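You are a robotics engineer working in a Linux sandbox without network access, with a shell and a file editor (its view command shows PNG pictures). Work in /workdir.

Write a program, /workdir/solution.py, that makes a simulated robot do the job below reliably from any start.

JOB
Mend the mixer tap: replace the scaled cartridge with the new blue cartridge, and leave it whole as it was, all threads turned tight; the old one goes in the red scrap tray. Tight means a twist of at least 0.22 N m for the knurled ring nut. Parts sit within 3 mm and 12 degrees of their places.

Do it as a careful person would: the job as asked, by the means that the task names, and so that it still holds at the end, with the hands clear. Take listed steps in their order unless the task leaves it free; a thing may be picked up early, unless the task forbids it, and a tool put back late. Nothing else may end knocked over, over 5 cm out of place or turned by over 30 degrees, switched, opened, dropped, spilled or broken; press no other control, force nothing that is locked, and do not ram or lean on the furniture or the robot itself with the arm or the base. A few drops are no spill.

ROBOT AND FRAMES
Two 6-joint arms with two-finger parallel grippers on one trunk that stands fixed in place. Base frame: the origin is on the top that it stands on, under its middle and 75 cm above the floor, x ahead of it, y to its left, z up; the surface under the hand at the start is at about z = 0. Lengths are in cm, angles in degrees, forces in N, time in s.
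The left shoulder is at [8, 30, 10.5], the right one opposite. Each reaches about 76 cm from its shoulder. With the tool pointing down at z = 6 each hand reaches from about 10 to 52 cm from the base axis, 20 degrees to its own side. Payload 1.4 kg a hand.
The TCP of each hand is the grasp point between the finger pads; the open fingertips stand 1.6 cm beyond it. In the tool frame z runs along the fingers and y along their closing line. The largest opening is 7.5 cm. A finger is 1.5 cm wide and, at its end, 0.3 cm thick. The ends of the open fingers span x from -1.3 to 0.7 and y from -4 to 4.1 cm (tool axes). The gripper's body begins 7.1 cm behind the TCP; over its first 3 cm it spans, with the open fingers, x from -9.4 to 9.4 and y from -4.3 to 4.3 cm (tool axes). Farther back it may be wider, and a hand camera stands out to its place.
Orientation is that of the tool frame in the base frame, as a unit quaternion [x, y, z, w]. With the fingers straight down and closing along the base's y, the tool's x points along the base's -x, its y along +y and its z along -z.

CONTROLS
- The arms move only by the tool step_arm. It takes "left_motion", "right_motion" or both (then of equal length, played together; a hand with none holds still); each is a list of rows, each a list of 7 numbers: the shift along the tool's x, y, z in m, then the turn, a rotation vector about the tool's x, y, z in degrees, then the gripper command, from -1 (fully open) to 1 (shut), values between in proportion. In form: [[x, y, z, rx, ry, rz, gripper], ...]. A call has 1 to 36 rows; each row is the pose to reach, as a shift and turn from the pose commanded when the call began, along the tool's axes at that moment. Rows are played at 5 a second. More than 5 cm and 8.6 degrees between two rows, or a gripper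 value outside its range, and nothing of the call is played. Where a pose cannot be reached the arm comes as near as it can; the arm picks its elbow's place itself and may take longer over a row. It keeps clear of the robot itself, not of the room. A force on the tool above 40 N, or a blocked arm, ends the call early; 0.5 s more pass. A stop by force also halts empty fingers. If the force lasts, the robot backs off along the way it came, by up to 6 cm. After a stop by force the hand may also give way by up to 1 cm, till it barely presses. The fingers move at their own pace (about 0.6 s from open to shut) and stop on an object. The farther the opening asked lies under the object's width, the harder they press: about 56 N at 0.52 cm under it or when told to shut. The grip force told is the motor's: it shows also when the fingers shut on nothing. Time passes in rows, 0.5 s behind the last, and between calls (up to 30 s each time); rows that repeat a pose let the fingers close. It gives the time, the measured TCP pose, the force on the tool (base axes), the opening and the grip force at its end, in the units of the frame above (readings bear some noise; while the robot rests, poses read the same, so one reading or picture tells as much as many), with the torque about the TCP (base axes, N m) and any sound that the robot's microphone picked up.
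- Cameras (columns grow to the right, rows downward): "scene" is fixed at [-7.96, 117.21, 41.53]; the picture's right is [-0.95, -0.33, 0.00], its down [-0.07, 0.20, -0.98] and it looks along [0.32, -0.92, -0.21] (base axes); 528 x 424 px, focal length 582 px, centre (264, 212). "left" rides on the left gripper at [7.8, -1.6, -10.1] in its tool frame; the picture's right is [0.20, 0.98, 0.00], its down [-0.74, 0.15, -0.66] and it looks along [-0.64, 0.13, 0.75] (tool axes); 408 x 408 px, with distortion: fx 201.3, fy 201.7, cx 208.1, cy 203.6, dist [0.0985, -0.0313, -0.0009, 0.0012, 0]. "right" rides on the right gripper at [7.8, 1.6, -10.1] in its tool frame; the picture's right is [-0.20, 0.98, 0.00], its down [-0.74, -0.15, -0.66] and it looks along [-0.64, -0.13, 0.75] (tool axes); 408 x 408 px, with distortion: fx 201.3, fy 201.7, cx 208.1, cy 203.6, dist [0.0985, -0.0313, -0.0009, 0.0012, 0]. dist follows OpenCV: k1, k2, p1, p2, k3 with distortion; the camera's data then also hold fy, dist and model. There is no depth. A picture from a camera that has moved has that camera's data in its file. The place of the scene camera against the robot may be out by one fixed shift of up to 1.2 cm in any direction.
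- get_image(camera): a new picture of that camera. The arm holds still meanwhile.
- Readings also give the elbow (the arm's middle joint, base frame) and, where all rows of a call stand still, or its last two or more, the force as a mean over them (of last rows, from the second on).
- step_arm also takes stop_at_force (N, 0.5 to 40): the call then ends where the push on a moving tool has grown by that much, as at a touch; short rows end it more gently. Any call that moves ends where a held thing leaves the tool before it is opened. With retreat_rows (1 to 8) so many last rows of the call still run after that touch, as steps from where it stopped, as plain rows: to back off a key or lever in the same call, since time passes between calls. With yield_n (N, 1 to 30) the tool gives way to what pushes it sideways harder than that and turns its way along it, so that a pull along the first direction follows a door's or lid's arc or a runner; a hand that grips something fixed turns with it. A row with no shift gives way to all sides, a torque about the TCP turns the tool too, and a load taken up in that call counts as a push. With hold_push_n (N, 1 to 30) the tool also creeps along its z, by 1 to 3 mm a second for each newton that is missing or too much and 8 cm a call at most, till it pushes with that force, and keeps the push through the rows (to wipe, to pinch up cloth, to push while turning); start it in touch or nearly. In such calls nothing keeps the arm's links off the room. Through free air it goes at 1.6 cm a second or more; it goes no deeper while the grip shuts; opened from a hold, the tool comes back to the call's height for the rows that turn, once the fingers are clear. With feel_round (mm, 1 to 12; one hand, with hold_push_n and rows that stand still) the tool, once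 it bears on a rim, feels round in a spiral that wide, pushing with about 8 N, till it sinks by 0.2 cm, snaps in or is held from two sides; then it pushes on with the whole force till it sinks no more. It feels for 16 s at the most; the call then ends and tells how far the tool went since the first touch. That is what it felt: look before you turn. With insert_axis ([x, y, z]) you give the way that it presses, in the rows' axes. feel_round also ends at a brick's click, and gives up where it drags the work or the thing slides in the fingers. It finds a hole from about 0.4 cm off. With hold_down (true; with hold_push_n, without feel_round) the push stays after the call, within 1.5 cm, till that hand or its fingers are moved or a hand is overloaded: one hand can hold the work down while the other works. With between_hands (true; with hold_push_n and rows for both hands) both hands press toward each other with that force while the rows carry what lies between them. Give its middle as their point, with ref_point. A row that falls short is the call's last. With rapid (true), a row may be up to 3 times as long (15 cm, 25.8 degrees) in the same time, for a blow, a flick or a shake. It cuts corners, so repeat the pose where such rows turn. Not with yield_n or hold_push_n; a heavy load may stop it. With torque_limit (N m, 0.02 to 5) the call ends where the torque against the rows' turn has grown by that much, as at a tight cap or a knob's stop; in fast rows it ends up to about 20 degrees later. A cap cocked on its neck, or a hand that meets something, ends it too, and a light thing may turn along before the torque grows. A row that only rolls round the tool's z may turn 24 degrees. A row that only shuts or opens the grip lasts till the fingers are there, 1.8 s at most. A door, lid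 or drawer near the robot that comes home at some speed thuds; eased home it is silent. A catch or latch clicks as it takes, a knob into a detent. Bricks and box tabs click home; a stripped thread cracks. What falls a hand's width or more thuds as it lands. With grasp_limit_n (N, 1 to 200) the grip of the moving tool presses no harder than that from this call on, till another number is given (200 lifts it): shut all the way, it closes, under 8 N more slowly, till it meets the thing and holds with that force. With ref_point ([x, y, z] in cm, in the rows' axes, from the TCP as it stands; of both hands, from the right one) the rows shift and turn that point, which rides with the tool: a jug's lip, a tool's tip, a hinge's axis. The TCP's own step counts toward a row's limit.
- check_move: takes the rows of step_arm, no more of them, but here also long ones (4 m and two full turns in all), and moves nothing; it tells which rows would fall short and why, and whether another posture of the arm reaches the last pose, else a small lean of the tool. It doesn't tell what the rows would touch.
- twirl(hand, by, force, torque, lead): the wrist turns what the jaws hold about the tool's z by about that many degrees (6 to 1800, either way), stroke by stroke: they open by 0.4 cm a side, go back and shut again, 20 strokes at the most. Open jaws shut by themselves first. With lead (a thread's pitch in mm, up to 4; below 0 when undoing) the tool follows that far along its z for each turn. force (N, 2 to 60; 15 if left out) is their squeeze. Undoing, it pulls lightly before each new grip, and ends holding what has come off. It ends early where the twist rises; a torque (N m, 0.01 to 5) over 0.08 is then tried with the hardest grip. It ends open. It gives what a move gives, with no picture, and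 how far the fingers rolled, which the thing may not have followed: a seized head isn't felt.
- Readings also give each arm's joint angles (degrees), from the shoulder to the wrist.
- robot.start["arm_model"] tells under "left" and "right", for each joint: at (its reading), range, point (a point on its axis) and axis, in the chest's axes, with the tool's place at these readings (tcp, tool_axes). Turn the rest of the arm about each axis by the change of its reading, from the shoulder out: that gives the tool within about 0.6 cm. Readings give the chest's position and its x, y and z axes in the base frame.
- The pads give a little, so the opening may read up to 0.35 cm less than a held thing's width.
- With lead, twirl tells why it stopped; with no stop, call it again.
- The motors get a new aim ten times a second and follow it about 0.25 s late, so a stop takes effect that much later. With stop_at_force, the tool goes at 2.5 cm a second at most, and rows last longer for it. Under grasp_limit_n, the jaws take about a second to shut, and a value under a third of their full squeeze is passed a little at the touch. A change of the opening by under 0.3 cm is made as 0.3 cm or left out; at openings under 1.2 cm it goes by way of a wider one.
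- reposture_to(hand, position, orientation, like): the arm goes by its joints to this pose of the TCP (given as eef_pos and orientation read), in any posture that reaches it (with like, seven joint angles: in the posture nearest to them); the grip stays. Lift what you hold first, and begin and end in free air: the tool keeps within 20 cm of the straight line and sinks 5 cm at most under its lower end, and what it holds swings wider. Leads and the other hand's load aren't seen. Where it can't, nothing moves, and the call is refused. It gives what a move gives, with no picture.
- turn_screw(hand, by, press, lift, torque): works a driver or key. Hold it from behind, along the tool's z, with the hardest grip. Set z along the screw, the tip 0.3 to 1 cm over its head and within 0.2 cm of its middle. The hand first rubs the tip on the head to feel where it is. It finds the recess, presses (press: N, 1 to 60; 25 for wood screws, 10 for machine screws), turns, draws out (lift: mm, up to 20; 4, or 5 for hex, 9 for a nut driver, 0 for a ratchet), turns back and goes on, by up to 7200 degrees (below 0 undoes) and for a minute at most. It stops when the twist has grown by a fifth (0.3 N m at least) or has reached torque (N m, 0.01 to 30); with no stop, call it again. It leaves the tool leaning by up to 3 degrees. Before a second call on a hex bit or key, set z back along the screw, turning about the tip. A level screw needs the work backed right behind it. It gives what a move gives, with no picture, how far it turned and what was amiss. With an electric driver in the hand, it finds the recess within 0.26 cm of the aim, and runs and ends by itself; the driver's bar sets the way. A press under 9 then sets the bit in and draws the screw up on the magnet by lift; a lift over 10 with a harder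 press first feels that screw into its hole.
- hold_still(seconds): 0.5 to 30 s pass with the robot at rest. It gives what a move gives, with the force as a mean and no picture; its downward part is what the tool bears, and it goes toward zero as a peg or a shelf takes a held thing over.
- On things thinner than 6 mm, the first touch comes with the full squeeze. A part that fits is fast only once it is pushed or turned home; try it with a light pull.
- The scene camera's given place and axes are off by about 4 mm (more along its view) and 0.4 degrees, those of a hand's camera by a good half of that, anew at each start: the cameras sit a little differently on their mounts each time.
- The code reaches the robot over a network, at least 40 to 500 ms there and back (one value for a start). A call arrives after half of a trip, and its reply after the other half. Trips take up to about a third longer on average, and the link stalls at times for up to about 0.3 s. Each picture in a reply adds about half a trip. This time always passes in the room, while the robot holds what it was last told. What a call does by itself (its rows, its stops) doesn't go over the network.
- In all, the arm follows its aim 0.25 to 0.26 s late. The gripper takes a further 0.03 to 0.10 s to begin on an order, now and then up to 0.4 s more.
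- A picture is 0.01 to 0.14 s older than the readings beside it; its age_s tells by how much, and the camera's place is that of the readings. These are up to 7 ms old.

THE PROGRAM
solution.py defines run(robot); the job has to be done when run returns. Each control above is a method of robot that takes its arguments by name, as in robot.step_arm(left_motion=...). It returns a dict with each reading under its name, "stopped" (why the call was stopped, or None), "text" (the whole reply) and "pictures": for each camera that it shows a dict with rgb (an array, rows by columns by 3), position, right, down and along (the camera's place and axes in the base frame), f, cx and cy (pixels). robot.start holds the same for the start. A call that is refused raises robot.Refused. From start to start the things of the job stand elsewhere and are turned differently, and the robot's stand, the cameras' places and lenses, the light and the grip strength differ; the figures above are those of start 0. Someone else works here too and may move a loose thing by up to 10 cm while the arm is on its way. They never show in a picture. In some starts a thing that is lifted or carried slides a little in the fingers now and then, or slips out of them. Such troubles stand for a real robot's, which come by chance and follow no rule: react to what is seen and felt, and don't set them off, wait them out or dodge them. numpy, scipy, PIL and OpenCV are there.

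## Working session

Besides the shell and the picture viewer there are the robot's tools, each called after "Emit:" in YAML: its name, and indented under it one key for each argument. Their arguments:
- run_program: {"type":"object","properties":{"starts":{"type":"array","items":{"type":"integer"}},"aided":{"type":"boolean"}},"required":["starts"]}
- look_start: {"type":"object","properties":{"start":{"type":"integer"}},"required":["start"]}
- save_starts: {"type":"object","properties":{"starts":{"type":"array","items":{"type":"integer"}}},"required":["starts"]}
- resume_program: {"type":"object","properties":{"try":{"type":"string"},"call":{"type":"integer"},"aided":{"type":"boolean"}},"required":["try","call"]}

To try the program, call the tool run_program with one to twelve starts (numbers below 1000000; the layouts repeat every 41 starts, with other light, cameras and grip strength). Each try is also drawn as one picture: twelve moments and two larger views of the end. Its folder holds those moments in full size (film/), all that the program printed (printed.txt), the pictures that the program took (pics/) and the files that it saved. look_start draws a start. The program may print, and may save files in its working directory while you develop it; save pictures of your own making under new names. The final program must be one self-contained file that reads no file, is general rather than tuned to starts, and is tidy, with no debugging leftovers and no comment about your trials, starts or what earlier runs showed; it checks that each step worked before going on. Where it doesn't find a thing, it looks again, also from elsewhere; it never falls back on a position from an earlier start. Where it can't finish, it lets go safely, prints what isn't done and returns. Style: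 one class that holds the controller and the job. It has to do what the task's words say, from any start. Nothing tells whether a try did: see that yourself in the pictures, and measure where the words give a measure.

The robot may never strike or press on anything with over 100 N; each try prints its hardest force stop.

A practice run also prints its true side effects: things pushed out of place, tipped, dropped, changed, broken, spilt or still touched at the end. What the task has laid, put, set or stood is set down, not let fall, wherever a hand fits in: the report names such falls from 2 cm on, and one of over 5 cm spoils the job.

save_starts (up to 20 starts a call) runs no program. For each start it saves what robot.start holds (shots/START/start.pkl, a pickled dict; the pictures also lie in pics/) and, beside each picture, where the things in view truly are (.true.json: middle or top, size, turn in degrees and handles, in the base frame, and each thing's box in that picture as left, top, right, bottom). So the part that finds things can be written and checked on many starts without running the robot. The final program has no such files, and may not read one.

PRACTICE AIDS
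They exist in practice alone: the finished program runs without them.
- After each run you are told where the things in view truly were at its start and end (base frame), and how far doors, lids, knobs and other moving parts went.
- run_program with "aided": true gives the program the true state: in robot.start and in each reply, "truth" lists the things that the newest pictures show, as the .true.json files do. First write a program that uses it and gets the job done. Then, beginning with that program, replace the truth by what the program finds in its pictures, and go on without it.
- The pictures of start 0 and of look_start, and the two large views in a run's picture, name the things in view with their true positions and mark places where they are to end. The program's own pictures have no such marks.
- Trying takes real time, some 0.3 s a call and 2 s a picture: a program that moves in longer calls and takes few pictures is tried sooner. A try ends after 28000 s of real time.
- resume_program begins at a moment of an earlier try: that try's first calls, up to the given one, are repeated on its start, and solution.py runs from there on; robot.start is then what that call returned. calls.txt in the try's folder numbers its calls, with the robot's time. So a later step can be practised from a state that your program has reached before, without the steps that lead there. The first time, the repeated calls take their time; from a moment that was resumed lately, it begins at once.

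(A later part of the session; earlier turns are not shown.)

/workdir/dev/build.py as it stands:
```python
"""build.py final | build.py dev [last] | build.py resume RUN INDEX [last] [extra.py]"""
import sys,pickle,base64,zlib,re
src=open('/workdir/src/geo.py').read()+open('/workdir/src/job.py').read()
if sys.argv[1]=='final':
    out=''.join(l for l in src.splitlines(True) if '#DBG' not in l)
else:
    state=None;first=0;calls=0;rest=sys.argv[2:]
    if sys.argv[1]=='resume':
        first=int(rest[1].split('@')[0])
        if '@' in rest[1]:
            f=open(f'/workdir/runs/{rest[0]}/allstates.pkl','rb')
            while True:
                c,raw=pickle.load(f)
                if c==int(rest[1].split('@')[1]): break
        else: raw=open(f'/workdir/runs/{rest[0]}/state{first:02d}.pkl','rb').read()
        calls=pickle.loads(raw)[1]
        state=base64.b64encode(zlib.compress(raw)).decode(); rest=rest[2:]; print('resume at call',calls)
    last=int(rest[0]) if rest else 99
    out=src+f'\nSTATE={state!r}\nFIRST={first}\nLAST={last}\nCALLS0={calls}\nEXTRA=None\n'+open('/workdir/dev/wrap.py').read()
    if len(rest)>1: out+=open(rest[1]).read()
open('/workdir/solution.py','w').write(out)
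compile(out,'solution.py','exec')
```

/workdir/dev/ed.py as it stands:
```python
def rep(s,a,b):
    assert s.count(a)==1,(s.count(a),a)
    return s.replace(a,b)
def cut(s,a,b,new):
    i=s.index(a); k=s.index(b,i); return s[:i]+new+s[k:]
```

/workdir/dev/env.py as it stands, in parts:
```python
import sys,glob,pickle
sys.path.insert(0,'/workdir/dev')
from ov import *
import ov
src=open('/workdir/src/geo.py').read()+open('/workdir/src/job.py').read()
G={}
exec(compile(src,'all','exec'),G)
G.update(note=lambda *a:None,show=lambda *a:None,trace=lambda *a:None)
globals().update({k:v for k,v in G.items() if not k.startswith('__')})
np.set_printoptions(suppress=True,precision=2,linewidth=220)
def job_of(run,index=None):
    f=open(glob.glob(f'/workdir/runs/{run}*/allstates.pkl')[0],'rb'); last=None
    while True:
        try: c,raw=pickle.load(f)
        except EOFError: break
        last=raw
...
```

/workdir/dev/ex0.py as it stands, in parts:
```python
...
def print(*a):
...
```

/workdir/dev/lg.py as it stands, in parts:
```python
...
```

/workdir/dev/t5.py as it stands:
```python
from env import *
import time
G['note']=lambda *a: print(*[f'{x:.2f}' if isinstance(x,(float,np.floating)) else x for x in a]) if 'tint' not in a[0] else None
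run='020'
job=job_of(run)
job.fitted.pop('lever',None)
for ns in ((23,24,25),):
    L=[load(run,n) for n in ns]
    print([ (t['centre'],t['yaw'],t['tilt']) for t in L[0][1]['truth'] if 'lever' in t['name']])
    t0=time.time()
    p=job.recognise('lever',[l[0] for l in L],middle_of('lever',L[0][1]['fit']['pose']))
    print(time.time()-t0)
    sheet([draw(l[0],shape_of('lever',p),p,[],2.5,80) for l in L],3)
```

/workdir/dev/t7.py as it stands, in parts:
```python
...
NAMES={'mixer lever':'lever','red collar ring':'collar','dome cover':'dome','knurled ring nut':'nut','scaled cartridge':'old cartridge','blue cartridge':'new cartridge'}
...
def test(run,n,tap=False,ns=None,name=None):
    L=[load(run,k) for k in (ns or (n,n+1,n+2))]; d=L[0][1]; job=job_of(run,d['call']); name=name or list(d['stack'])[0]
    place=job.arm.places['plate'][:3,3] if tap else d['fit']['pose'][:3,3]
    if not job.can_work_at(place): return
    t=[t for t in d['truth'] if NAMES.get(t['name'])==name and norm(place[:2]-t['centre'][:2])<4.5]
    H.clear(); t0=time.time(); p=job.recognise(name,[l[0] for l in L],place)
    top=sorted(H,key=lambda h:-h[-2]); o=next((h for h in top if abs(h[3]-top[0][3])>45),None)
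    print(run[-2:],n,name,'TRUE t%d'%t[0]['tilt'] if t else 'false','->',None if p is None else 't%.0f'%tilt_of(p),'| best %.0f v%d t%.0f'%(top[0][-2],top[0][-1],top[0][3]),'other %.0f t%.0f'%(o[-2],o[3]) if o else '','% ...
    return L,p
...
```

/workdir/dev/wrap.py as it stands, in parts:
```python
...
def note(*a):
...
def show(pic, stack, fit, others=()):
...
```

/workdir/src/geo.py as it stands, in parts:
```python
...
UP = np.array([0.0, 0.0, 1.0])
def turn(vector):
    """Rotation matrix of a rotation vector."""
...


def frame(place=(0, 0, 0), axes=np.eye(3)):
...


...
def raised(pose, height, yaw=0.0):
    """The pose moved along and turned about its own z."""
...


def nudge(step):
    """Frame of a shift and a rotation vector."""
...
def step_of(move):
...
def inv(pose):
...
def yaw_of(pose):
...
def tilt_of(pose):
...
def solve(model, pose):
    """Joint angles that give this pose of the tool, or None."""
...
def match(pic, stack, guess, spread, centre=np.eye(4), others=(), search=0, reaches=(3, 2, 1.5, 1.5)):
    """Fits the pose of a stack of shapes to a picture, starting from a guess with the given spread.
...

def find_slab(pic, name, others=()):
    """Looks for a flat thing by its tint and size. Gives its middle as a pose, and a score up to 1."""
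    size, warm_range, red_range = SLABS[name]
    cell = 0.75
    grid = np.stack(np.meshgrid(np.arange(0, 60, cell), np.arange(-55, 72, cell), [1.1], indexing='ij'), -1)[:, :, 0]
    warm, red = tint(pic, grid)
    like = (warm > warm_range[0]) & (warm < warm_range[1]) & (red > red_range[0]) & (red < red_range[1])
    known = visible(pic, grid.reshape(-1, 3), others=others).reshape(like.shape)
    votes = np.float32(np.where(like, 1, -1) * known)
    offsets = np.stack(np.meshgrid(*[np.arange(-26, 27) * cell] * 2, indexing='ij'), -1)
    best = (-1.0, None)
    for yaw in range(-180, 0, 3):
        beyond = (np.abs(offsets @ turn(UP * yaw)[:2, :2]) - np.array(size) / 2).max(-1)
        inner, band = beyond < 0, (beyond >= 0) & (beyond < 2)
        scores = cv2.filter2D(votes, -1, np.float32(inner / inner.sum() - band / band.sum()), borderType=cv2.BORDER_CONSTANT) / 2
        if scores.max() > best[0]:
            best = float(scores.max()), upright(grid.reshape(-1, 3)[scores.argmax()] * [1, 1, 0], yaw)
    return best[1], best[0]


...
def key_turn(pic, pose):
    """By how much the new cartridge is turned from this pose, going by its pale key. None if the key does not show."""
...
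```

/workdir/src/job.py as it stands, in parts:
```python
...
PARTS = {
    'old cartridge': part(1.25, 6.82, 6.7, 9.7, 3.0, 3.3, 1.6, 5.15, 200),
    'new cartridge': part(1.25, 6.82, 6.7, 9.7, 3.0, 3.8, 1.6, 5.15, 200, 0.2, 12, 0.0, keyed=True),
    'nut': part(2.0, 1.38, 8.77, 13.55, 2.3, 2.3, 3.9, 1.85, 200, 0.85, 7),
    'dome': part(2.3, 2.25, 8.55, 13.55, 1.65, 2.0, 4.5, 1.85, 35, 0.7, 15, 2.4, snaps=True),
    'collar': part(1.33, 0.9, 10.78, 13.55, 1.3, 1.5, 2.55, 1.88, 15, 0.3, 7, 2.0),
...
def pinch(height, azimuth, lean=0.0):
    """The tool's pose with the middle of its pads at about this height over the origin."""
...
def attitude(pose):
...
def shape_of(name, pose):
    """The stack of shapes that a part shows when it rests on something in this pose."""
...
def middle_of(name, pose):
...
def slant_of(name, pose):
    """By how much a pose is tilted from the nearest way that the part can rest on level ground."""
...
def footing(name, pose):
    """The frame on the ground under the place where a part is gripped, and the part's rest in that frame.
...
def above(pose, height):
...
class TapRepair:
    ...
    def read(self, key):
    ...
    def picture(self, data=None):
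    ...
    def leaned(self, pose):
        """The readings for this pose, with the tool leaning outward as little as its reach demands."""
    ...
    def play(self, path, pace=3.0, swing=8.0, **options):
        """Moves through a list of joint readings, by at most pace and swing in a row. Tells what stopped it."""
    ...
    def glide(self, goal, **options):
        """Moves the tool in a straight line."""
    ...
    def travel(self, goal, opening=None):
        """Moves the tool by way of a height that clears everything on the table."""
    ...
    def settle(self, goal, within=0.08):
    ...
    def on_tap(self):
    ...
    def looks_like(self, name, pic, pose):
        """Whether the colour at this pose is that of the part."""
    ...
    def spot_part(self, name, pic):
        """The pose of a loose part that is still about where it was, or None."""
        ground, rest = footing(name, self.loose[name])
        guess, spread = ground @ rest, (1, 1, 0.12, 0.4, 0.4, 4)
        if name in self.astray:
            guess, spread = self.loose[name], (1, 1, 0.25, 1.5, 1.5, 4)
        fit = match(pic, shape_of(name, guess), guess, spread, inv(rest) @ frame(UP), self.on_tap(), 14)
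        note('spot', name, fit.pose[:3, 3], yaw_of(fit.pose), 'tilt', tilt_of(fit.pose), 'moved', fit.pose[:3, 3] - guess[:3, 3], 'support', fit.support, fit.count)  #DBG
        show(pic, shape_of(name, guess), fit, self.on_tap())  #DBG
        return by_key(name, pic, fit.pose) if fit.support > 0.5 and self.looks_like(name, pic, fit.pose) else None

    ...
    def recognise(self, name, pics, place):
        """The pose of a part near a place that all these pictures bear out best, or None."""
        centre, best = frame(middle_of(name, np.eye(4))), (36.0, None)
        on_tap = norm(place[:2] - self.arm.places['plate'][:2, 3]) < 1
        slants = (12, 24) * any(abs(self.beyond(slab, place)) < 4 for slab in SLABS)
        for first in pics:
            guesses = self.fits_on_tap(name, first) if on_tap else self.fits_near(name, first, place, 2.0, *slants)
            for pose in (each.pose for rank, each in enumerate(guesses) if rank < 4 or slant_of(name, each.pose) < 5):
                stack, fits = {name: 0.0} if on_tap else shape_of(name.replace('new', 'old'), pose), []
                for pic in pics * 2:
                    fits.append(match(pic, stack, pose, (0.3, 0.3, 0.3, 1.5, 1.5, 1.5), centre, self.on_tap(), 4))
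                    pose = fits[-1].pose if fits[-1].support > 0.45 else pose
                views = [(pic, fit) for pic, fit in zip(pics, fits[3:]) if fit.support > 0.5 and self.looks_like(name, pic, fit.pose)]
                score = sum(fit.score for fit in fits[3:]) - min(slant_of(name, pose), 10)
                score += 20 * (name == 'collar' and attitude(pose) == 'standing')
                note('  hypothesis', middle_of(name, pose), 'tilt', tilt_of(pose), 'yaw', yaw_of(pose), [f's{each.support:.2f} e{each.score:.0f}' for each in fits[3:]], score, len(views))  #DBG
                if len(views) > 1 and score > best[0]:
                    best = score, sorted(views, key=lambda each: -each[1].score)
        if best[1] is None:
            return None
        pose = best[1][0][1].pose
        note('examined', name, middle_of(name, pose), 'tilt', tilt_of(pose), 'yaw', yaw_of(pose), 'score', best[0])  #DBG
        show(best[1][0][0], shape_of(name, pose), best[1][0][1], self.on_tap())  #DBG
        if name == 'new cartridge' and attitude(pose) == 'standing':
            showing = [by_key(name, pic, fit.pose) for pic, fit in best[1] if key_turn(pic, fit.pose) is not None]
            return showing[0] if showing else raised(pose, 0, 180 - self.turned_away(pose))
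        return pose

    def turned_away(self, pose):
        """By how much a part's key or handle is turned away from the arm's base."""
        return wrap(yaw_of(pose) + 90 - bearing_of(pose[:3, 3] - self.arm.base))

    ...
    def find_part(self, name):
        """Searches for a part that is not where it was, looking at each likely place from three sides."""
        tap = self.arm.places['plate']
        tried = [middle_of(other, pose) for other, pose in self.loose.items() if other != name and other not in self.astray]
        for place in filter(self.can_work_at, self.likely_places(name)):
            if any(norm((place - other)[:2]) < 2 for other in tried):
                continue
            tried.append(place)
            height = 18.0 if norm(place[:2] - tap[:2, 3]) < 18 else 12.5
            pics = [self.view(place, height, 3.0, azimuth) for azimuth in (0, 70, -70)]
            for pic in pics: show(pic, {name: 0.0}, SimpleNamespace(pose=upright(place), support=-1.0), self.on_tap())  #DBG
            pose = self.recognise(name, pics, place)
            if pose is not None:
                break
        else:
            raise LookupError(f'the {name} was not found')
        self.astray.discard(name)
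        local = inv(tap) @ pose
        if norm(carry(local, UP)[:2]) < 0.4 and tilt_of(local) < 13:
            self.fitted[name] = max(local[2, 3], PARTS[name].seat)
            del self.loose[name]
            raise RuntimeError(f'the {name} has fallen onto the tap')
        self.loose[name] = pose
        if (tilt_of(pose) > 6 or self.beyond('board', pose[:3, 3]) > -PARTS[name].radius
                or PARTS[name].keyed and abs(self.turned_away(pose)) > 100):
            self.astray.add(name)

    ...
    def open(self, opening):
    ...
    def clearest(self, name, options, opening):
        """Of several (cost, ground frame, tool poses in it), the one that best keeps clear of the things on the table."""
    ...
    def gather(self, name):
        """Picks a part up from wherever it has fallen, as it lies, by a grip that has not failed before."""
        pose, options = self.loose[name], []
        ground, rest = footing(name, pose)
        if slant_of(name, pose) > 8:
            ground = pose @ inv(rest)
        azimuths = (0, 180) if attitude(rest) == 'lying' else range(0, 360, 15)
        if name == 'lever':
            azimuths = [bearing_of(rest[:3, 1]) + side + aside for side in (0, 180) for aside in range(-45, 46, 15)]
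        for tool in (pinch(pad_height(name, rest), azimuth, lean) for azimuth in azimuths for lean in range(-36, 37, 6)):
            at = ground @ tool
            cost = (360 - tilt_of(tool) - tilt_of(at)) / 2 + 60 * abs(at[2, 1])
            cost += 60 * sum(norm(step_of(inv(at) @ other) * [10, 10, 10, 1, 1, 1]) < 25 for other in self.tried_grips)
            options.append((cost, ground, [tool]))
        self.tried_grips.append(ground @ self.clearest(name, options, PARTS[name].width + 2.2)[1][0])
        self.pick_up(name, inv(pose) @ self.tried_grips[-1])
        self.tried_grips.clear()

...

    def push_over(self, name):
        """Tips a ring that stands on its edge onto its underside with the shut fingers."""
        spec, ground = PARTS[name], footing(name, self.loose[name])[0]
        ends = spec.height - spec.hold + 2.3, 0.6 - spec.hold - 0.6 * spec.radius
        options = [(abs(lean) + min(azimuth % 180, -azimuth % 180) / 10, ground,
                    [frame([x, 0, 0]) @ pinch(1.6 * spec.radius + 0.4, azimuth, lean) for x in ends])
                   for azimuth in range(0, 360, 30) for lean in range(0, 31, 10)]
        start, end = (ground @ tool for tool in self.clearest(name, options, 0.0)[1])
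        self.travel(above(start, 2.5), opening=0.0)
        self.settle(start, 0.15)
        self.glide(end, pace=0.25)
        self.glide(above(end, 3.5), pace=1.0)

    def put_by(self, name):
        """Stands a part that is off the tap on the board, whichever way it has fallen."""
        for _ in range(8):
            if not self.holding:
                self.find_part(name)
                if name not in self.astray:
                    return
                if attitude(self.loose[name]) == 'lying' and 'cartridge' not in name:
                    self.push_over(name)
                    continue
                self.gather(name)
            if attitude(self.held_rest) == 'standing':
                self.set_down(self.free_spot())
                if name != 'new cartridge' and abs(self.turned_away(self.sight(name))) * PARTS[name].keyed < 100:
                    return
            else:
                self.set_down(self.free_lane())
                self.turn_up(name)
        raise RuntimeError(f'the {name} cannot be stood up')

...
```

View /tmp/a.png

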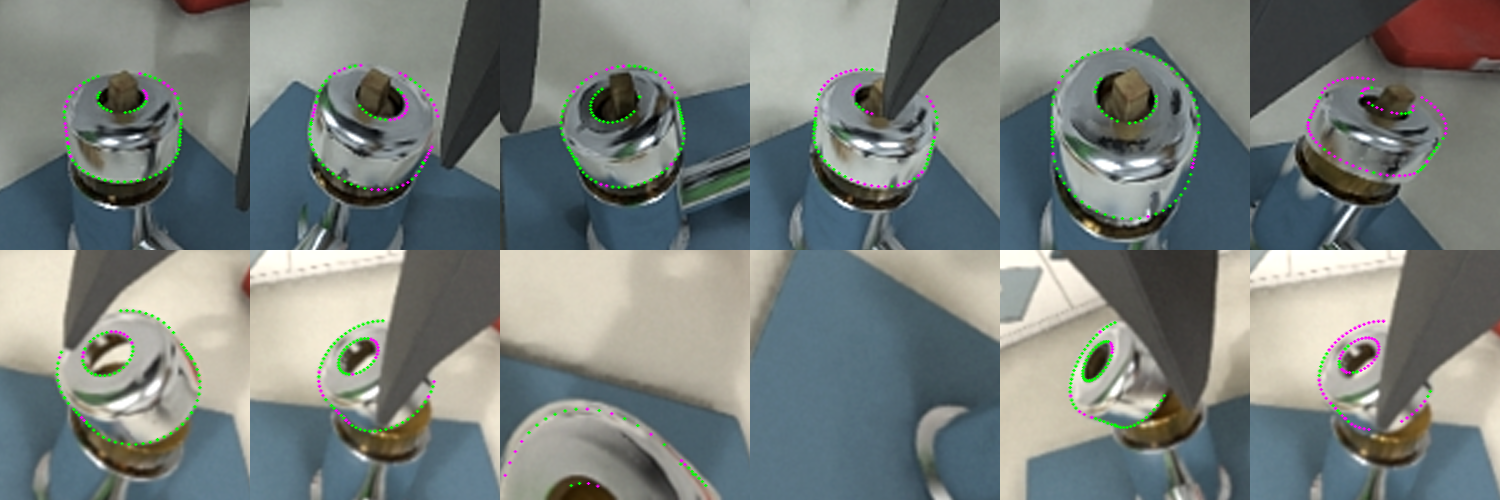

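```bash
cd /workdir/dev; python3 - <<'EOF'
from ed import *
s=open('/workdir/src/job.py').read()
s=rep(s,'''"""The pose of a part near a place that all these pictures bear out best, or None."""''','''"""The score and the pose of a part near a place that all these pictures bear out best."""''')
s=rep(s,"(36.0, None)","(35.0, None)")
s=rep(s,"""        if best[1] is None:
            return None
        pose = best[1][0][1].pose""","""        if best[1] is None:
            return 0.0, None
        pose = best[1][0][1].pose""")
s=rep(s,"""            return showing[0] if showing else raised(pose, 0, 180 - self.turned_away(pose))
        return pose
""","""            pose = showing[0] if showing else raised(pose, 0, 180 - self.turned_away(pose))
        return best[0], pose
""")
s=rep(s,"""        tap = self.arm.places['plate']
        tried = [middle_of""","""        tap, score, pose = self.arm.places['plate'], 0.0, None
        tried = [middle_of""")
s=rep(s,"""            pose = self.recognise(name, pics, place)
            if pose is not None:
                break
        else:
            raise""","""            score, pose = max((score, pose), self.recognise(name, pics, place), key=lambda each: each[0])
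            if score > 48:
                break
        if pose is None:
            raise""")
open('/workdir/src/job.py','w').write(s)
t=open('t7.py').read(); t=rep(t,"[l[0] for l in L],place)","[l[0] for l in L],place)[1]"); open('t7.py','w').write(t)
EOF
cd ../runs; for r in 44 46 48; do grep -A3 'DROP' 021_start$r/log.txt | grep -E '^DROP|#' | cut -c1-60 | grep -A2 ^DROP | tr '\n' ' ' | sed 's/DROP/\nDROP/g' | sed 's/  */ /g' | cut -c1-170; echo; done; cd ..; python3 dev/build.py resume 021_start48 1@42 1 dev/x4.py
```

```text
DROP lever [24.91, 20.14, 18.22] #44 t101.2 n16 l [24.69 19.85 5.66] err [-0.24 0.09 12 #45 t102.2 n2 l [24.45 19.94 18.23] err [ 0. -0. 0.] [0 -- 
DROP collar [28.66, 12.91, 19.83] #71 t178.5 n20 l [26.33 26.78 20. ] err [ 1.91 -14.03 #72 t179.5 n2 l [28.24 12.74 19.7 ] err [ 0. -0. 0.] [0 -- 
DROP dome [25.18, 2.35, 18.72] #124 t271.6 n18 l [26.31 26.76 20. ] err [ -1.63 -24.37 #125 t272.6 n2 l [24.68 2.39 18.6 ] err [ 0. -0. 0.] [ -- 
DROP new cartridge [36.21, 19.31, 17.83] #581 t1247.3 n8 r [36.64 19.16 18. ] err [-0.09 0.04 #582 t1248.3 n2 r [36.56 19.2 18.17] err [0. 0. 0.] [-0 


DROP lever [30.37, 20.61, 19.29] #43 t113.1 n17 l [27.49 34.54 20. ] err [ 3.12 -13.67 #44 t114.4 n2 l [30.61 20.86 19.21] err [ 0. -0. 0.] [0 -- 
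DROP collar [27.46, 34.1, 20.05] #203 t563.2 n16 l [25.79 28.09 5.37] err [ 1.72 6.34 1 #204 t564.4 n2 l [27.51 34.44 19.96] err [0. 0. 0.] [-0. -- 
DROP dome [28.57, 13.77, 18.76] #226 t619.1 n17 l [27.37 34.47 20. ] err [ 1.47 -20.5 #227 t620.3 n2 l [28.84 13.97 18.7 ] err [ 0. -0. 0.] [ 


DROP lever [37.76, 17.02, 18.16] #40 t100.8 n17 l [26.51 41.11 20. ] err [ 11.09 -23.67 #41 t101.9 n2 l [37.6 17.44 18.32] err [-0.01 0. -0. -- 
DROP collar [30.29, 38.15, 19.89] #281 t1346.0 n17 l [26.51 41.11 20. ] err [ 3.34 -2.76 #282 t1347.1 n2 l [29.86 38.36 20. ] err [0. 0. 0.] [-0 -- 
DROP dome [26.79, 40.87, 19.73] #340 t1452.3 n17 l [26.48 41.11 20. ] err [-0.15 -0.11 #341 t1453.3 n2 l [26.33 41. 19.83] err [0. 0. 0.] [-0 -- 
DROP nut [28.92, 36.46, 18.73] #590 t1864.9 n16 l [28.61 34.22 5.64] err [-0.11 2.47 #591 t1866.0 n2 l [28.5 36.69 18.85] err [0. 0. 0.] [-0 -- 
DROP old cartridge [34.44, 9.98, 19.44] #692 t2157.2 n14 l [22.78 2.75 25. ] err [11.58 7.68 #693 t2158.2 n2 l [34.37 10.43 19.59] err [ 0. -0. 0.] -- 
DROP new cartridge [40.68, 27.98, 17.79] #749 t2261.6 n20 l [37.1 14.58 17.01] err [ 3.28 13.75 #750 t2262.7 n2 l [40.38 28.33 18. ] err [-0.03 -0.03 - 

resume at call 42
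```

```bash
cd /workdir; python3 dev/build.py resume 021_start48 1@41 1 dev/x4.py
```

```text
resume at call 41
```

Emit:
resume_program:
  try: "021_start48"
  call: 41
  aided: true

```text
start 48: the program ran to its end; ended at 1282 s after 332 calls; force stops 0; side effects: none; picture: runs/022_start48/film.png
truly, at the start (base frame, cm): mixer tap middle [35.6, 14.4, 4.9], turned -99.0 degrees; blue cartridge middle [38.2, 38.9, 4.5], turned -69.0 degrees; red collar ring middle [37.3, 14.1, 11.2], turned -99.0 degrees; dome cover middle [37.3, 14.1, 9.6], turned -99.0 degrees; mixer lever middle [34.5, 14.5, 13.2], turned -99.0 degrees; mixer tap leaflet middle [58.3, 23.0, 13.3], turned -88.0 degrees; spare parts board middle [29.7, 42.1, 0.6], turned -69.0 degrees; red scrap tray middle [28.4, -7.2, 1.1], turned -74.0 degrees
truly, at the end (base frame, cm): mixer tap middle [35.6, 14.4, 4.9], turned -99.0 degrees; blue cartridge middle [38.2, 38.9, 4.5], turned -69.0 degrees; red collar ring middle [37.3, 14.1, 11.2], turned -99.0 degrees; dome cover middle [37.3, 14.1, 9.6], turned -99.0 degrees; mixer lever middle [19.8, 44.4, 2.3], turned 38.0 degrees; scaled cartridge middle [37.1, 14.2, 10.1], turned -99.0 degrees; red scrap tray top [28.4, -7.2, 0.4], turned -74.0 degrees; spare parts board middle [29.7, 42.1, 0.6], turned -69.0 degrees; red scrap tray middle [28.4, -7.2, 1.1], turned -74.0 degrees
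['1:2']
```

```bash
cd /workdir/dev; python3 lg.py 022_start48 | grep -v -E 'hypothesis|^sink|^track|^held|unknown' | cut -c1-210 | head -90
```

```text
===== 1 remove ['lever'] call 41 cpu 0.59
truth mixer.tap [35.6, 14.4, 4.9] y-99 t0; blue.cart [38.2, 38.9, 4.5] y-69 t0; colla.ring [37.3, 14.1, 11.2] y-99 t0; dome.cove [37.3, 14.1, 9.6] y-99 t0; mixer.leve [14.9, 21.8, 1.2] y50 t180; scale.cart [37.
search lever [37.6 17.44 0.16] [(array([37.29, 14.51, 0.15]), 25), (array([45.24, 40.17, 2.86]), 9)] <1> <2> <3> <4>
search lever [37.95 7.62 0.] [(array([45.24, 40.17, 2.86]), 9)] <5>
search lever [44.85 26.59 0.] [(array([39.82, 12.89, 2.39]), 16), (array([45.24, 40.17, 2.86]), 9)] <6>
search lever [30.9 27.81 0.] [(array([38.54, 14.06, 2.88]), 16), (array([39.82, 12.89, 2.39]), 16), (array([37.29, 34.82, 2.8]), 11), (array([45.24, 40.17, 2.86]), 9)] <7>
search lever [25.15 13.92 0.] [(array([38.54, 14.06, 2.88]), 16), (array([39.82, 12.89, 2.39]), 16), (array([43.43, 22.64, 2.83]), 15), (array([37.29, 34.82, 2.8]), 11)] <8>
search lever [20. 29.99 0.] [(array([14.74, 22.01, 1.29]), 29), (array([38.54, 14.06, 2.88]), 16), (array([39.82, 12.89, 2.39]), 16), (array([43.43, 22.64, 2.83]), 15)] <9> <10> <11> <12>
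examined lever [14.71 21.88 1.14] tilt 177.23 yaw 71.64 score 136.03 <13>
clearest 2.29 [16.89 20.11 -0.18] 50.94 [0.07 0.07 2.6 -0. -0. -135.]
GRASP lever [0.06 -0.13 -0.22 68.64 165.71 -4.23]
spot lever [17.07 19.88 2.15] 74.90 tilt 176.22 moved [0.14 -0.21 -0.05] support 0.79 128 <14>
spot lever [16.93 19.83 2.27] 89.40 tilt 177.07 moved [-0.14 -0.05 0.12] support 0.80 128 <15>
truth mixer.leve [14.8, 22.3, 3.0] y46 t180
clearest 14.55 [24.39 45.42 1.26] 105.00 [0.51 0. 2.65 0. 36. 0.]
truth mixer.leve [21.7, 44.6, 5.2] y105 t177
truth mixer.leve [21.8, 44.5, 2.3] y104 t180
spot lever [24.37 45.31 3.46] 58.29 tilt 179.79 moved [0.04 -0.03 0.01] support 0.73 128 <18>
GRASP lever [0.51 -0. -0.27 170.97 0.09 55.69]
spot lever [24.02 45.24 3.76] 114.67 tilt 179.77 moved [-0.35 -0.08 0.3] support 0.92 98 <19>
spot lever [24.04 45.35 3.8] 113.12 tilt 179.82 moved [0.02 0.11 0.04] support 0.84 100 <20>
truth mixer.leve [22.7, 45.4, 5.1] y128 t96
truth mixer.leve [21.9, 45.6, 3.0] y130 t92
truth mixer.leve [21.6, 45.4, 2.6] y-164 t90
search lever [24.69 45.02 3.44] [(array([21.28, 45.97, 2.01]), 31), (array([21.21, 46.15, 2.06]), 24), (array([37.29, 14.51, 0.15]), 20), (array([41.78, 39.91, 1.74]), 11)] <21> <22> <23> <24>
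examined lever [21.2 45.71 2.62] tilt 89.21 yaw -79.42 score 62.95 <25>
clearest 6.62 [23.92 46.36 0.99] 106.29 [2.78 0.09 4.44 0. 0. -60.]
truth mixer.leve [22.3, 42.4, 2.6] y173 t90
search lever [24.21 45.35 2.88] [(array([21.76, 42.79, 2.82]), 24), (array([37.29, 14.51, 0.15]), 20), (array([21.45, 42.8 , 2.87]), 19), (array([41.81, 39.85, 1.75]), 13)] <26> <27> <28> <29>
examined lever [21.85 42.77 2.56] tilt 88.77 yaw -103.07 score 72.19 <30>
clearest 4.90 [24.59 42.26 0.92] 82.39 [2.74 0.05 4.44 0. 0. -30.]
truth mixer.leve [21.7, 39.6, 2.6] y145 t90
search lever [24.46 41.22 2.8] [(array([21.29, 39.92, 2.67]), 30), (array([37.29, 14.51, 0.15]), 20), (array([25.79, 36.77, 2.73]), 17)] <31> <32> <33> <34>
examined lever [21.45 40.02 2.41] tilt 90.90 yaw -131.05 score 75.09 <35>
clearest 2.93 [23.62 38.26 0.75] 53.76 [2.73 0. 4.44 0. 0. 0.]
truth mixer.leve [20.0, 37.5, 2.6] y120 t90
search lever [23. 37.41 2.67] [(array([19.67, 37.68, 2.56]), 39), (array([22.36, 32.82, 2.57]), 25), (array([37.29, 14.51, 0.15]), 20), (array([17.27, 40.64, 2.81]), 19)] <36> <37> <38> <39>
examined lever [19.76 37.68 2.46] tilt 90.45 yaw -159.39 score 75.91 <40>
clearest 11.63 [20.95 35.16 0.93] 28.15 [2.78 0.09 4.44 0. 0. -60.]
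truth mixer.leve [15.4, 36.1, 1.2] y-174 t0
search lever [20.02 34.67 2.84] [(array([15.08, 36.38, 1.38]), 62), (array([15.08, 36.38, 1.38]), 62), (array([15.2 , 36.4 , 1.32]), 38), (array([17.91, 32.36, 1.25]), 29)] <41> <42> <43> <44>
examined lever [15.14 36.33 1.15] tilt 1.49 yaw -173.53 score 124.43 <45>
clearest 18.16 [15.45 33.55 -0.09] -173.53 [-0.03 -0.11 1.91 10.99 8.43 -104.57]
GRASP lever [-0.01 -0.12 1.91 10.71 10.13 -104.65]
#193 t754.5 n31 l [15.47 33.66 5.32] err [0.3 0.11 1.61] [-0.5 0.3 0.3] F [3.2, 0.9, 0.5] T [-0.06, 0.01, 0.08] w 5.90 0.00 ["left hand out of reach, approached as far as the arm can: row 30 (row 30: the arm wo
spot lever [15.18 33.51 0.05] -172.47 tilt 1.33 moved [-0.24 -0.05 0.14] support 0.86 125 <46>
spot lever [15.31 33.46 0.1] -172.49 tilt 1.09 moved [0.12 -0.06 0.05] support 0.85 113 <47>
truth mixer.leve [15.6, 36.4, 3.0] y-174 t1
#204 t769.5 n11 l [19.03 35.11 18.] err [-1.94 -0.68 -7.46] [-6.8 18.7 -0.8] F [-1.3, -1.0, -0.7] T [-0.01, 0.0, -0.02] w 0.00 44.20 stopped in row 5 (left hand): the held thing left the tool; the commanded pos
TROUBLE the lever slipped out of the fingers ['remove', 'put_by', 'free_spot', 'view', 'travel', 'glide', 'play', 'lose_hold']
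truth mixer.leve [24.3, 36.8, 2.3] y-14 t180
search lever [17.09 34.43 0.16] [(array([24.01, 37.25, 2.18]), 49), (array([25.96, 33.5 , 2.07]), 32), (array([26.12, 33.88, 1.98]), 31), (array([20.94, 35.21, 1.56]), 24)] <49> <50> <51> <52>
examined lever [23.91 37.18 2.43] tilt 178.41 yaw -136.12 score 133.46 <53>
clearest 0.75 [23.21 34.47 1.2] -14.46 [-0.07 -0.07 2.6 0. 0. 45.]
GRASP lever [-0.04 0.05 -0.22 166.11 -68.81 2.48]
spot lever [23.44 34.42 3.25] 166.22 tilt 179.35 moved [0.25 -0.05 -0.34] support 0.77 118 <54>
spot lever [23.71 34.66 2.94] -114.94 tilt 179.57 moved [0.27 0.24 -0.31] support 0.86 107 <55>
truth mixer.leve [25.5, 36.4, 4.2] y-39 t179
clearest 12.18 [24.39 45.42 1.26] -25.00 [0.51 0. 2.65 0. 36. 0.]
truth mixer.leve [26.6, 46.7, 5.5] y-50 t179
truth mixer.leve [26.5, 46.7, 2.3] y-51 t180
spot lever [24.24 45.45 3.] -160.00 tilt 179.89 moved [-0.14 -0.04 -0.18] support 0.70 106 <58>
GRASP lever [0.5 0. -0.27 -171.2 0.02 -55.46]
spot lever [24.01 45.29 3.1] -27.46 tilt 179.99 moved [-0.23 -0.16 0.1] support 0.54 99 <59>
truth mixer.leve [26.6, 46.6, 2.3] y-53 t179
spot lever [24.02 45.35 3.1] -5.16 tilt 179.97 moved [0.01 0.07 0.] support 0.54 100 <60>
truth mixer.leve [26.3, 48.0, 7.2] y-125 t86
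truth mixer.leve [25.8, 47.2, 4.5] y-126 t85
truth mixer.leve [26.8, 47.9, 2.6] y66 t90
search lever [24.03 45.29 3.11] [(array([26.06, 48.41, 2.61]), 32), (array([26.05, 48.41, 2.62]), 32), (array([26.72, 47.96, 2.66]), 29), (array([26.21, 47.89, 2.72]), 27)] <61> <62> <63> <64>
examined lever [26.53 48.2 2.5] tilt 90.39 yaw 146.70 score 72.40 <65>
clearest 6.92 [25.15 45.78 0.91] -26.93 [2.78 -0.09 4.44 0. 0. 60.]
truth mixer.leve [24.9, 49.2, 2.6] y35 t90
search lever [24.21 46.25 2.82] [(array([24.22, 49.64, 2.7]), 39), (array([24. , 49.44, 2.74]), 34), (array([37.29, 14.51, 0.15]), 20), (array([46.57, 42.01, 1.75]), 16)] <66> <67> <68> <69>
examined lever [24.28 49.66 2.48] tilt 91.39 yaw 116.83 score 70.11 <70>
clearest 7.72 [21.94 48.17 0.99] -54.79 [2.88 -0.09 4.44 0. 0. 120.]
truth mixer.leve [20.9, 54.7, 1.2] y93 t0
search lever [21.33 49.02 2.91] [(array([20.23, 55.15, 1.31]), 23), (array([20.23, 55.12, 1.34]), 23), (array([20.22, 55.14, 1.32]), 23), (array([37.29, 14.51, 0.15]), 20)] <71> <72> <73> <74>
examined lever [20.28 55.12 1.44] tilt 2.10 yaw 95.28 score 97.89 <75>
clearest 0.97 [17.49 54.86 0.26] 95.28 [-0.07 0.07 1.85 0. 0. -45.]
GRASP lever [-0.04 0.07 1.85 -1.1 1.85 -44.99]
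spot lever [17.59 54.89 0.21] 95.92 tilt 1.47 moved [0.11 -0.01 -0.06] support 0.90 100 <76>
truth mixer.leve [21.0, 54.9, 1.2] y97 t3
spot lever [17.63 54.87 0.32] 100.12 tilt 3.68 moved [0.04 -0.02 0.12] support 0.91 100 <77>
truth mixer.leve [19.6, 56.4, 2.2] y131 t9
truth mixer.leve [28.7, 41.7, 19.4] y104 t3
clearest 37.20 [18.48 46.32 1.26] 12.62 [-0.19 0.08 3.51 -5.48 -10.78 -49.82]
truth mixer.leve [19.6, 44.6, 6.8] y39 t7
truth mixer.leve [19.8, 44.4, 2.3] y38 t0
spot lever [18.56 46.44 -0.14] 14.04 tilt 0.08 moved [0.07 0.23 -0.01] support 0.36 114 <81>
```

```bash
cd /workdir/dev; python3 - <<'EOF'
from ed import *
s=open('/workdir/src/job.py').read(); g=open('/workdir/src/geo.py').read()
g=rep(g,"def find_slab(",'''def match_all(pics, stack, pose, centre, others):
    """Fits one pose to several pictures. Gives it, and the fit to each picture."""
    for _ in range(3):
        fits = [match(pic, stack, pose, (0.3, 0.3, 0.3, 2, 2, 2), centre, others, 4) for pic in pics]
        good = [fit for fit in fits if fit.support > 0.45]
        if len(good) < 2:
            break
        weights = [np.linalg.inv(np.linalg.inv(fit.information) + np.diag([0.08] * 3 + [0.5] * 3) ** 2) for fit in good]
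        pulls = [weight @ step_of(inv(pose @ centre) @ fit.pose @ centre) for weight, fit in zip(weights, good)]
        pose = pose @ centre @ nudge(np.linalg.solve(sum(weights), sum(pulls))) @ inv(centre)
    return pose, fits


def find_slab(''')
s=cut(s,"                stack, fits = {name: 0.0} if on_tap","                score += 20","""                stack = {name: 0.0} if on_tap else shape_of(name.replace('new', 'old'), pose)
                pose, fits = match_all(pics, stack, pose, centre, self.on_tap())
                views = [(pic, fit) for pic, fit in zip(pics, fits) if fit.support > 0.5 and self.looks_like(name, pic, fit.pose)]
                score = sum(fit.score for fit in fits) - min(slant_of(name, pose), 10)
""")
s=s.replace("for each in fits[3:]], score, len(views))","for each in fits], score, len(views))")
s=cut(s,"                    best = score, sorted(views","    def turned_away","""                    best = score, pose, sorted(views, key=lambda each: -each[1].score)
        score, pose, views = best
        if views: note('examined', name, middle_of(name, pose), 'tilt', tilt_of(pose), 'yaw', yaw_of(pose), 'score', score)  #DBG
        if views: show(views[0][0], shape_of(name, pose), views[0][1], self.on_tap())  #DBG
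        if views and name == 'new cartridge' and attitude(pose) == 'standing':
            yaws = [yaw for yaw in (key_turn(pic, fit.pose) for pic, fit in views) if yaw is not None]
            pose = raised(pose, 0, yaws[0] if yaws else 180 - self.turned_away(pose))
        return score, pose

""")
s=rep(s,"(35.0, None)","(35.0, None, [])")
s=rep(s,"guess, spread = self.loose[name], (1, 1, 0.25, 1.5, 1.5, 4)","guess, spread = self.loose[name], (1, 1, 0.12, 1, 1, 4)")
s=rep(s,"""        if name in self.astray:
            guess, spread""","""        if name in self.astray and slant_of(name, self.loose[name]) > 6:
            guess, spread""")
s=rep(s,"for aside in range(-45, 46, 15)]","for aside in (0, -12, 12, -24, 24)]")
s=cut(s,"    def push_over(self","    def put_by",'''    def push_over(self, name):
        """Rolls a part that stands on its edge onto its underside with the tips of the shut fingers."""
        spec, ground = PARTS[name], footing(name, self.loose[name])[0]
        pivot, spoke = np.array([0.9 - spec.hold, 0, 0]), np.array([spec.height, 0, 1.45 * spec.radius])
        tips = [pivot + spoke + [1.5, 0, 0]] + [pivot + turn([0, -angle, 0]) @ spoke + UP * angle / 150 for angle in range(0, 76, 15)]
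        options = [(lean + min(azimuth % 180, -azimuth % 180) / 10, ground, [frame(tip) @ pinch(0.56, azimuth, lean) for tip in tips])
                   for azimuth in range(0, 360, 30) for lean in range(0, 31, 10)]
        start, *path = (ground @ tool for tool in self.clearest(name, options, 0.0)[1])
        self.travel(above(start, 2.5), opening=0.0)
        self.settle(start, 0.15)
        self.play([self.leaned(tool) for tool in path], pace=0.25)
        self.glide(above(path[-1], 3.5), pace=1.0)

''')
open('/workdir/src/job.py','w').write(s); open('/workdir/src/geo.py','w').write(g)
EOF
cat > /tmp/v.py <<'EOF'
import sys; sys.path.insert(0,'/workdir/dev')
from t7 import *
for run,n in (('021_start42',23),('021_start42',47),('021_start42',93),('021_start46',40),('021_start48',156),('022_start48',50),('022_start48',10),('021_start44',11)):
    L,p=test(run,n); name=list(L[0][1]['stack'])[0]; job=job_of(run,L[0][1]['call'])
    print('     ',middle_of(name,p)-UP*job.arm.table,[t['centre'] for t in L[0][1]['truth'] if NAMES.get(t['name'])==name])
L,p=test('021_start44',63,True,(63,64,65),'dome')
EOF
OMP_NUM_THREADS=1 timeout 500 python3 /tmp/v.py; sed -i "s/pose'\]))$/pose']))[1]/" t5.py; python3 t5.py | grep -v hypo; grep -n "#1[0-9][0-9] .* n[0-9]* l.*w 7.4" ../runs/022_start48/log.txt | cut -c1-80 | head -20
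```

```text
42 23 lever TRUE t0 -> t5 | best 52 v3 t5 other 11 t88 9s
      [33.44 28.78  1.23] [[34.7, 29.3, 1.2]]
42 47 dome TRUE t0 -> t2 | best 143 v3 t2 other 71 t177 10s
      [35.82 18.88  2.15] [[37.2, 19.6, 2.3]]
42 93 old cartridge TRUE t90 -> t90 | best 67 v3 t90 other -41 t1 14s
      [31.18 18.28  2.52] [[32.6, 19.1, 2.3]]
46 40 lever TRUE t90 -> t91 | best 66 v2 t91 other 34 t178 23s
      [28.08 45.15  2.4 ] [[28.3, 44.9, 2.6]]
48 156 dome TRUE t90 -> t87 | best 54 v2 t87 other 36 t175 3s
      [28.41 45.21  3.24] [[28.8, 44.9, 3.4]]
48 50 lever TRUE t180 -> t177 | best 136 v3 t177 other 31 t4 6s
      [23.97 37.11  2.22] [[24.3, 36.8, 2.3]]
48 10 lever TRUE t180 -> t177 | best 138 v3 t177 other 49 t6 7s
      [14.83 22.03  0.96] [[14.9, 21.8, 1.2]]
44 11 new cartridge TRUE t0 -> t0 | best 138 v3 t0 other -50 t90 3s
      [35.63 18.51  4.14] [[35.7, 18.8, 4.5]]
44 63 dome TRUE t10 -> t10 | best 78 v3 t10  14s
[([15.2, 45.9, 1.1], -46.0, 19)]
examined lever [13.46 46.    1.52] tilt 13.38 yaw -43.66 score 47.67
16.959378719329834
250:    #132 t385.2 n27 l [22.35 43.14 19.  ] err [0.09 0.16 0.01] [0.6 0.1 0.6]
260:    #134 t406.9 n10 l [19.2 43.8 12.5] err [-0.22 -0.13  0.1 ] [0.  0.5 0.2]
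261:    #136 t412.5 n23 l [22.6  43.28 12.5 ] err [-0.07 -0.08  0.1 ] [-0.7  0.4
262:    #138 t419.9 n32 l [18.53 47.18 12.5 ] err [-0.11 -0.15  0.06] [-0.3  0.6
335:    #146 t451.3 n12 l [21.92 43.42 19.  ] err [-0.11  0.04 -0.06] [0.1 0.2 0
347:    #148 t469.3 n10 l [19.43 40.9  12.5 ] err [-0.12 -0.17  0.17] [-0.1  0.6
348:    #150 t474.9 n23 l [22.74 39.96 12.5 ] err [-0.03 -0.19  0.16] [-0.5  0.1
349:    #152 t482.3 n32 l [19.18 44.33 12.5 ] err [-0.26 -0.06  0.21] [-0.1  0.8
524:    #173 t605.4 n15 l [20.25 36.21 19.  ] err [-0.06 -0.05 -0.03] [-0.1  0.1
534:    #175 t635.1 n9 l [18.2  36.85 12.5 ] err [-0.11 -0.18  0.02] [-0.1  0.6 
535:    #177 t640.9 n23 l [20.16 34.72 12.5 ] err [-0.35  0.    0.07] [-0.6 -0. 
536:    #179 t648.4 n32 l [17.4  39.63 12.5 ] err [-0.18  0.09  0.12] [0.  0.7 0
```

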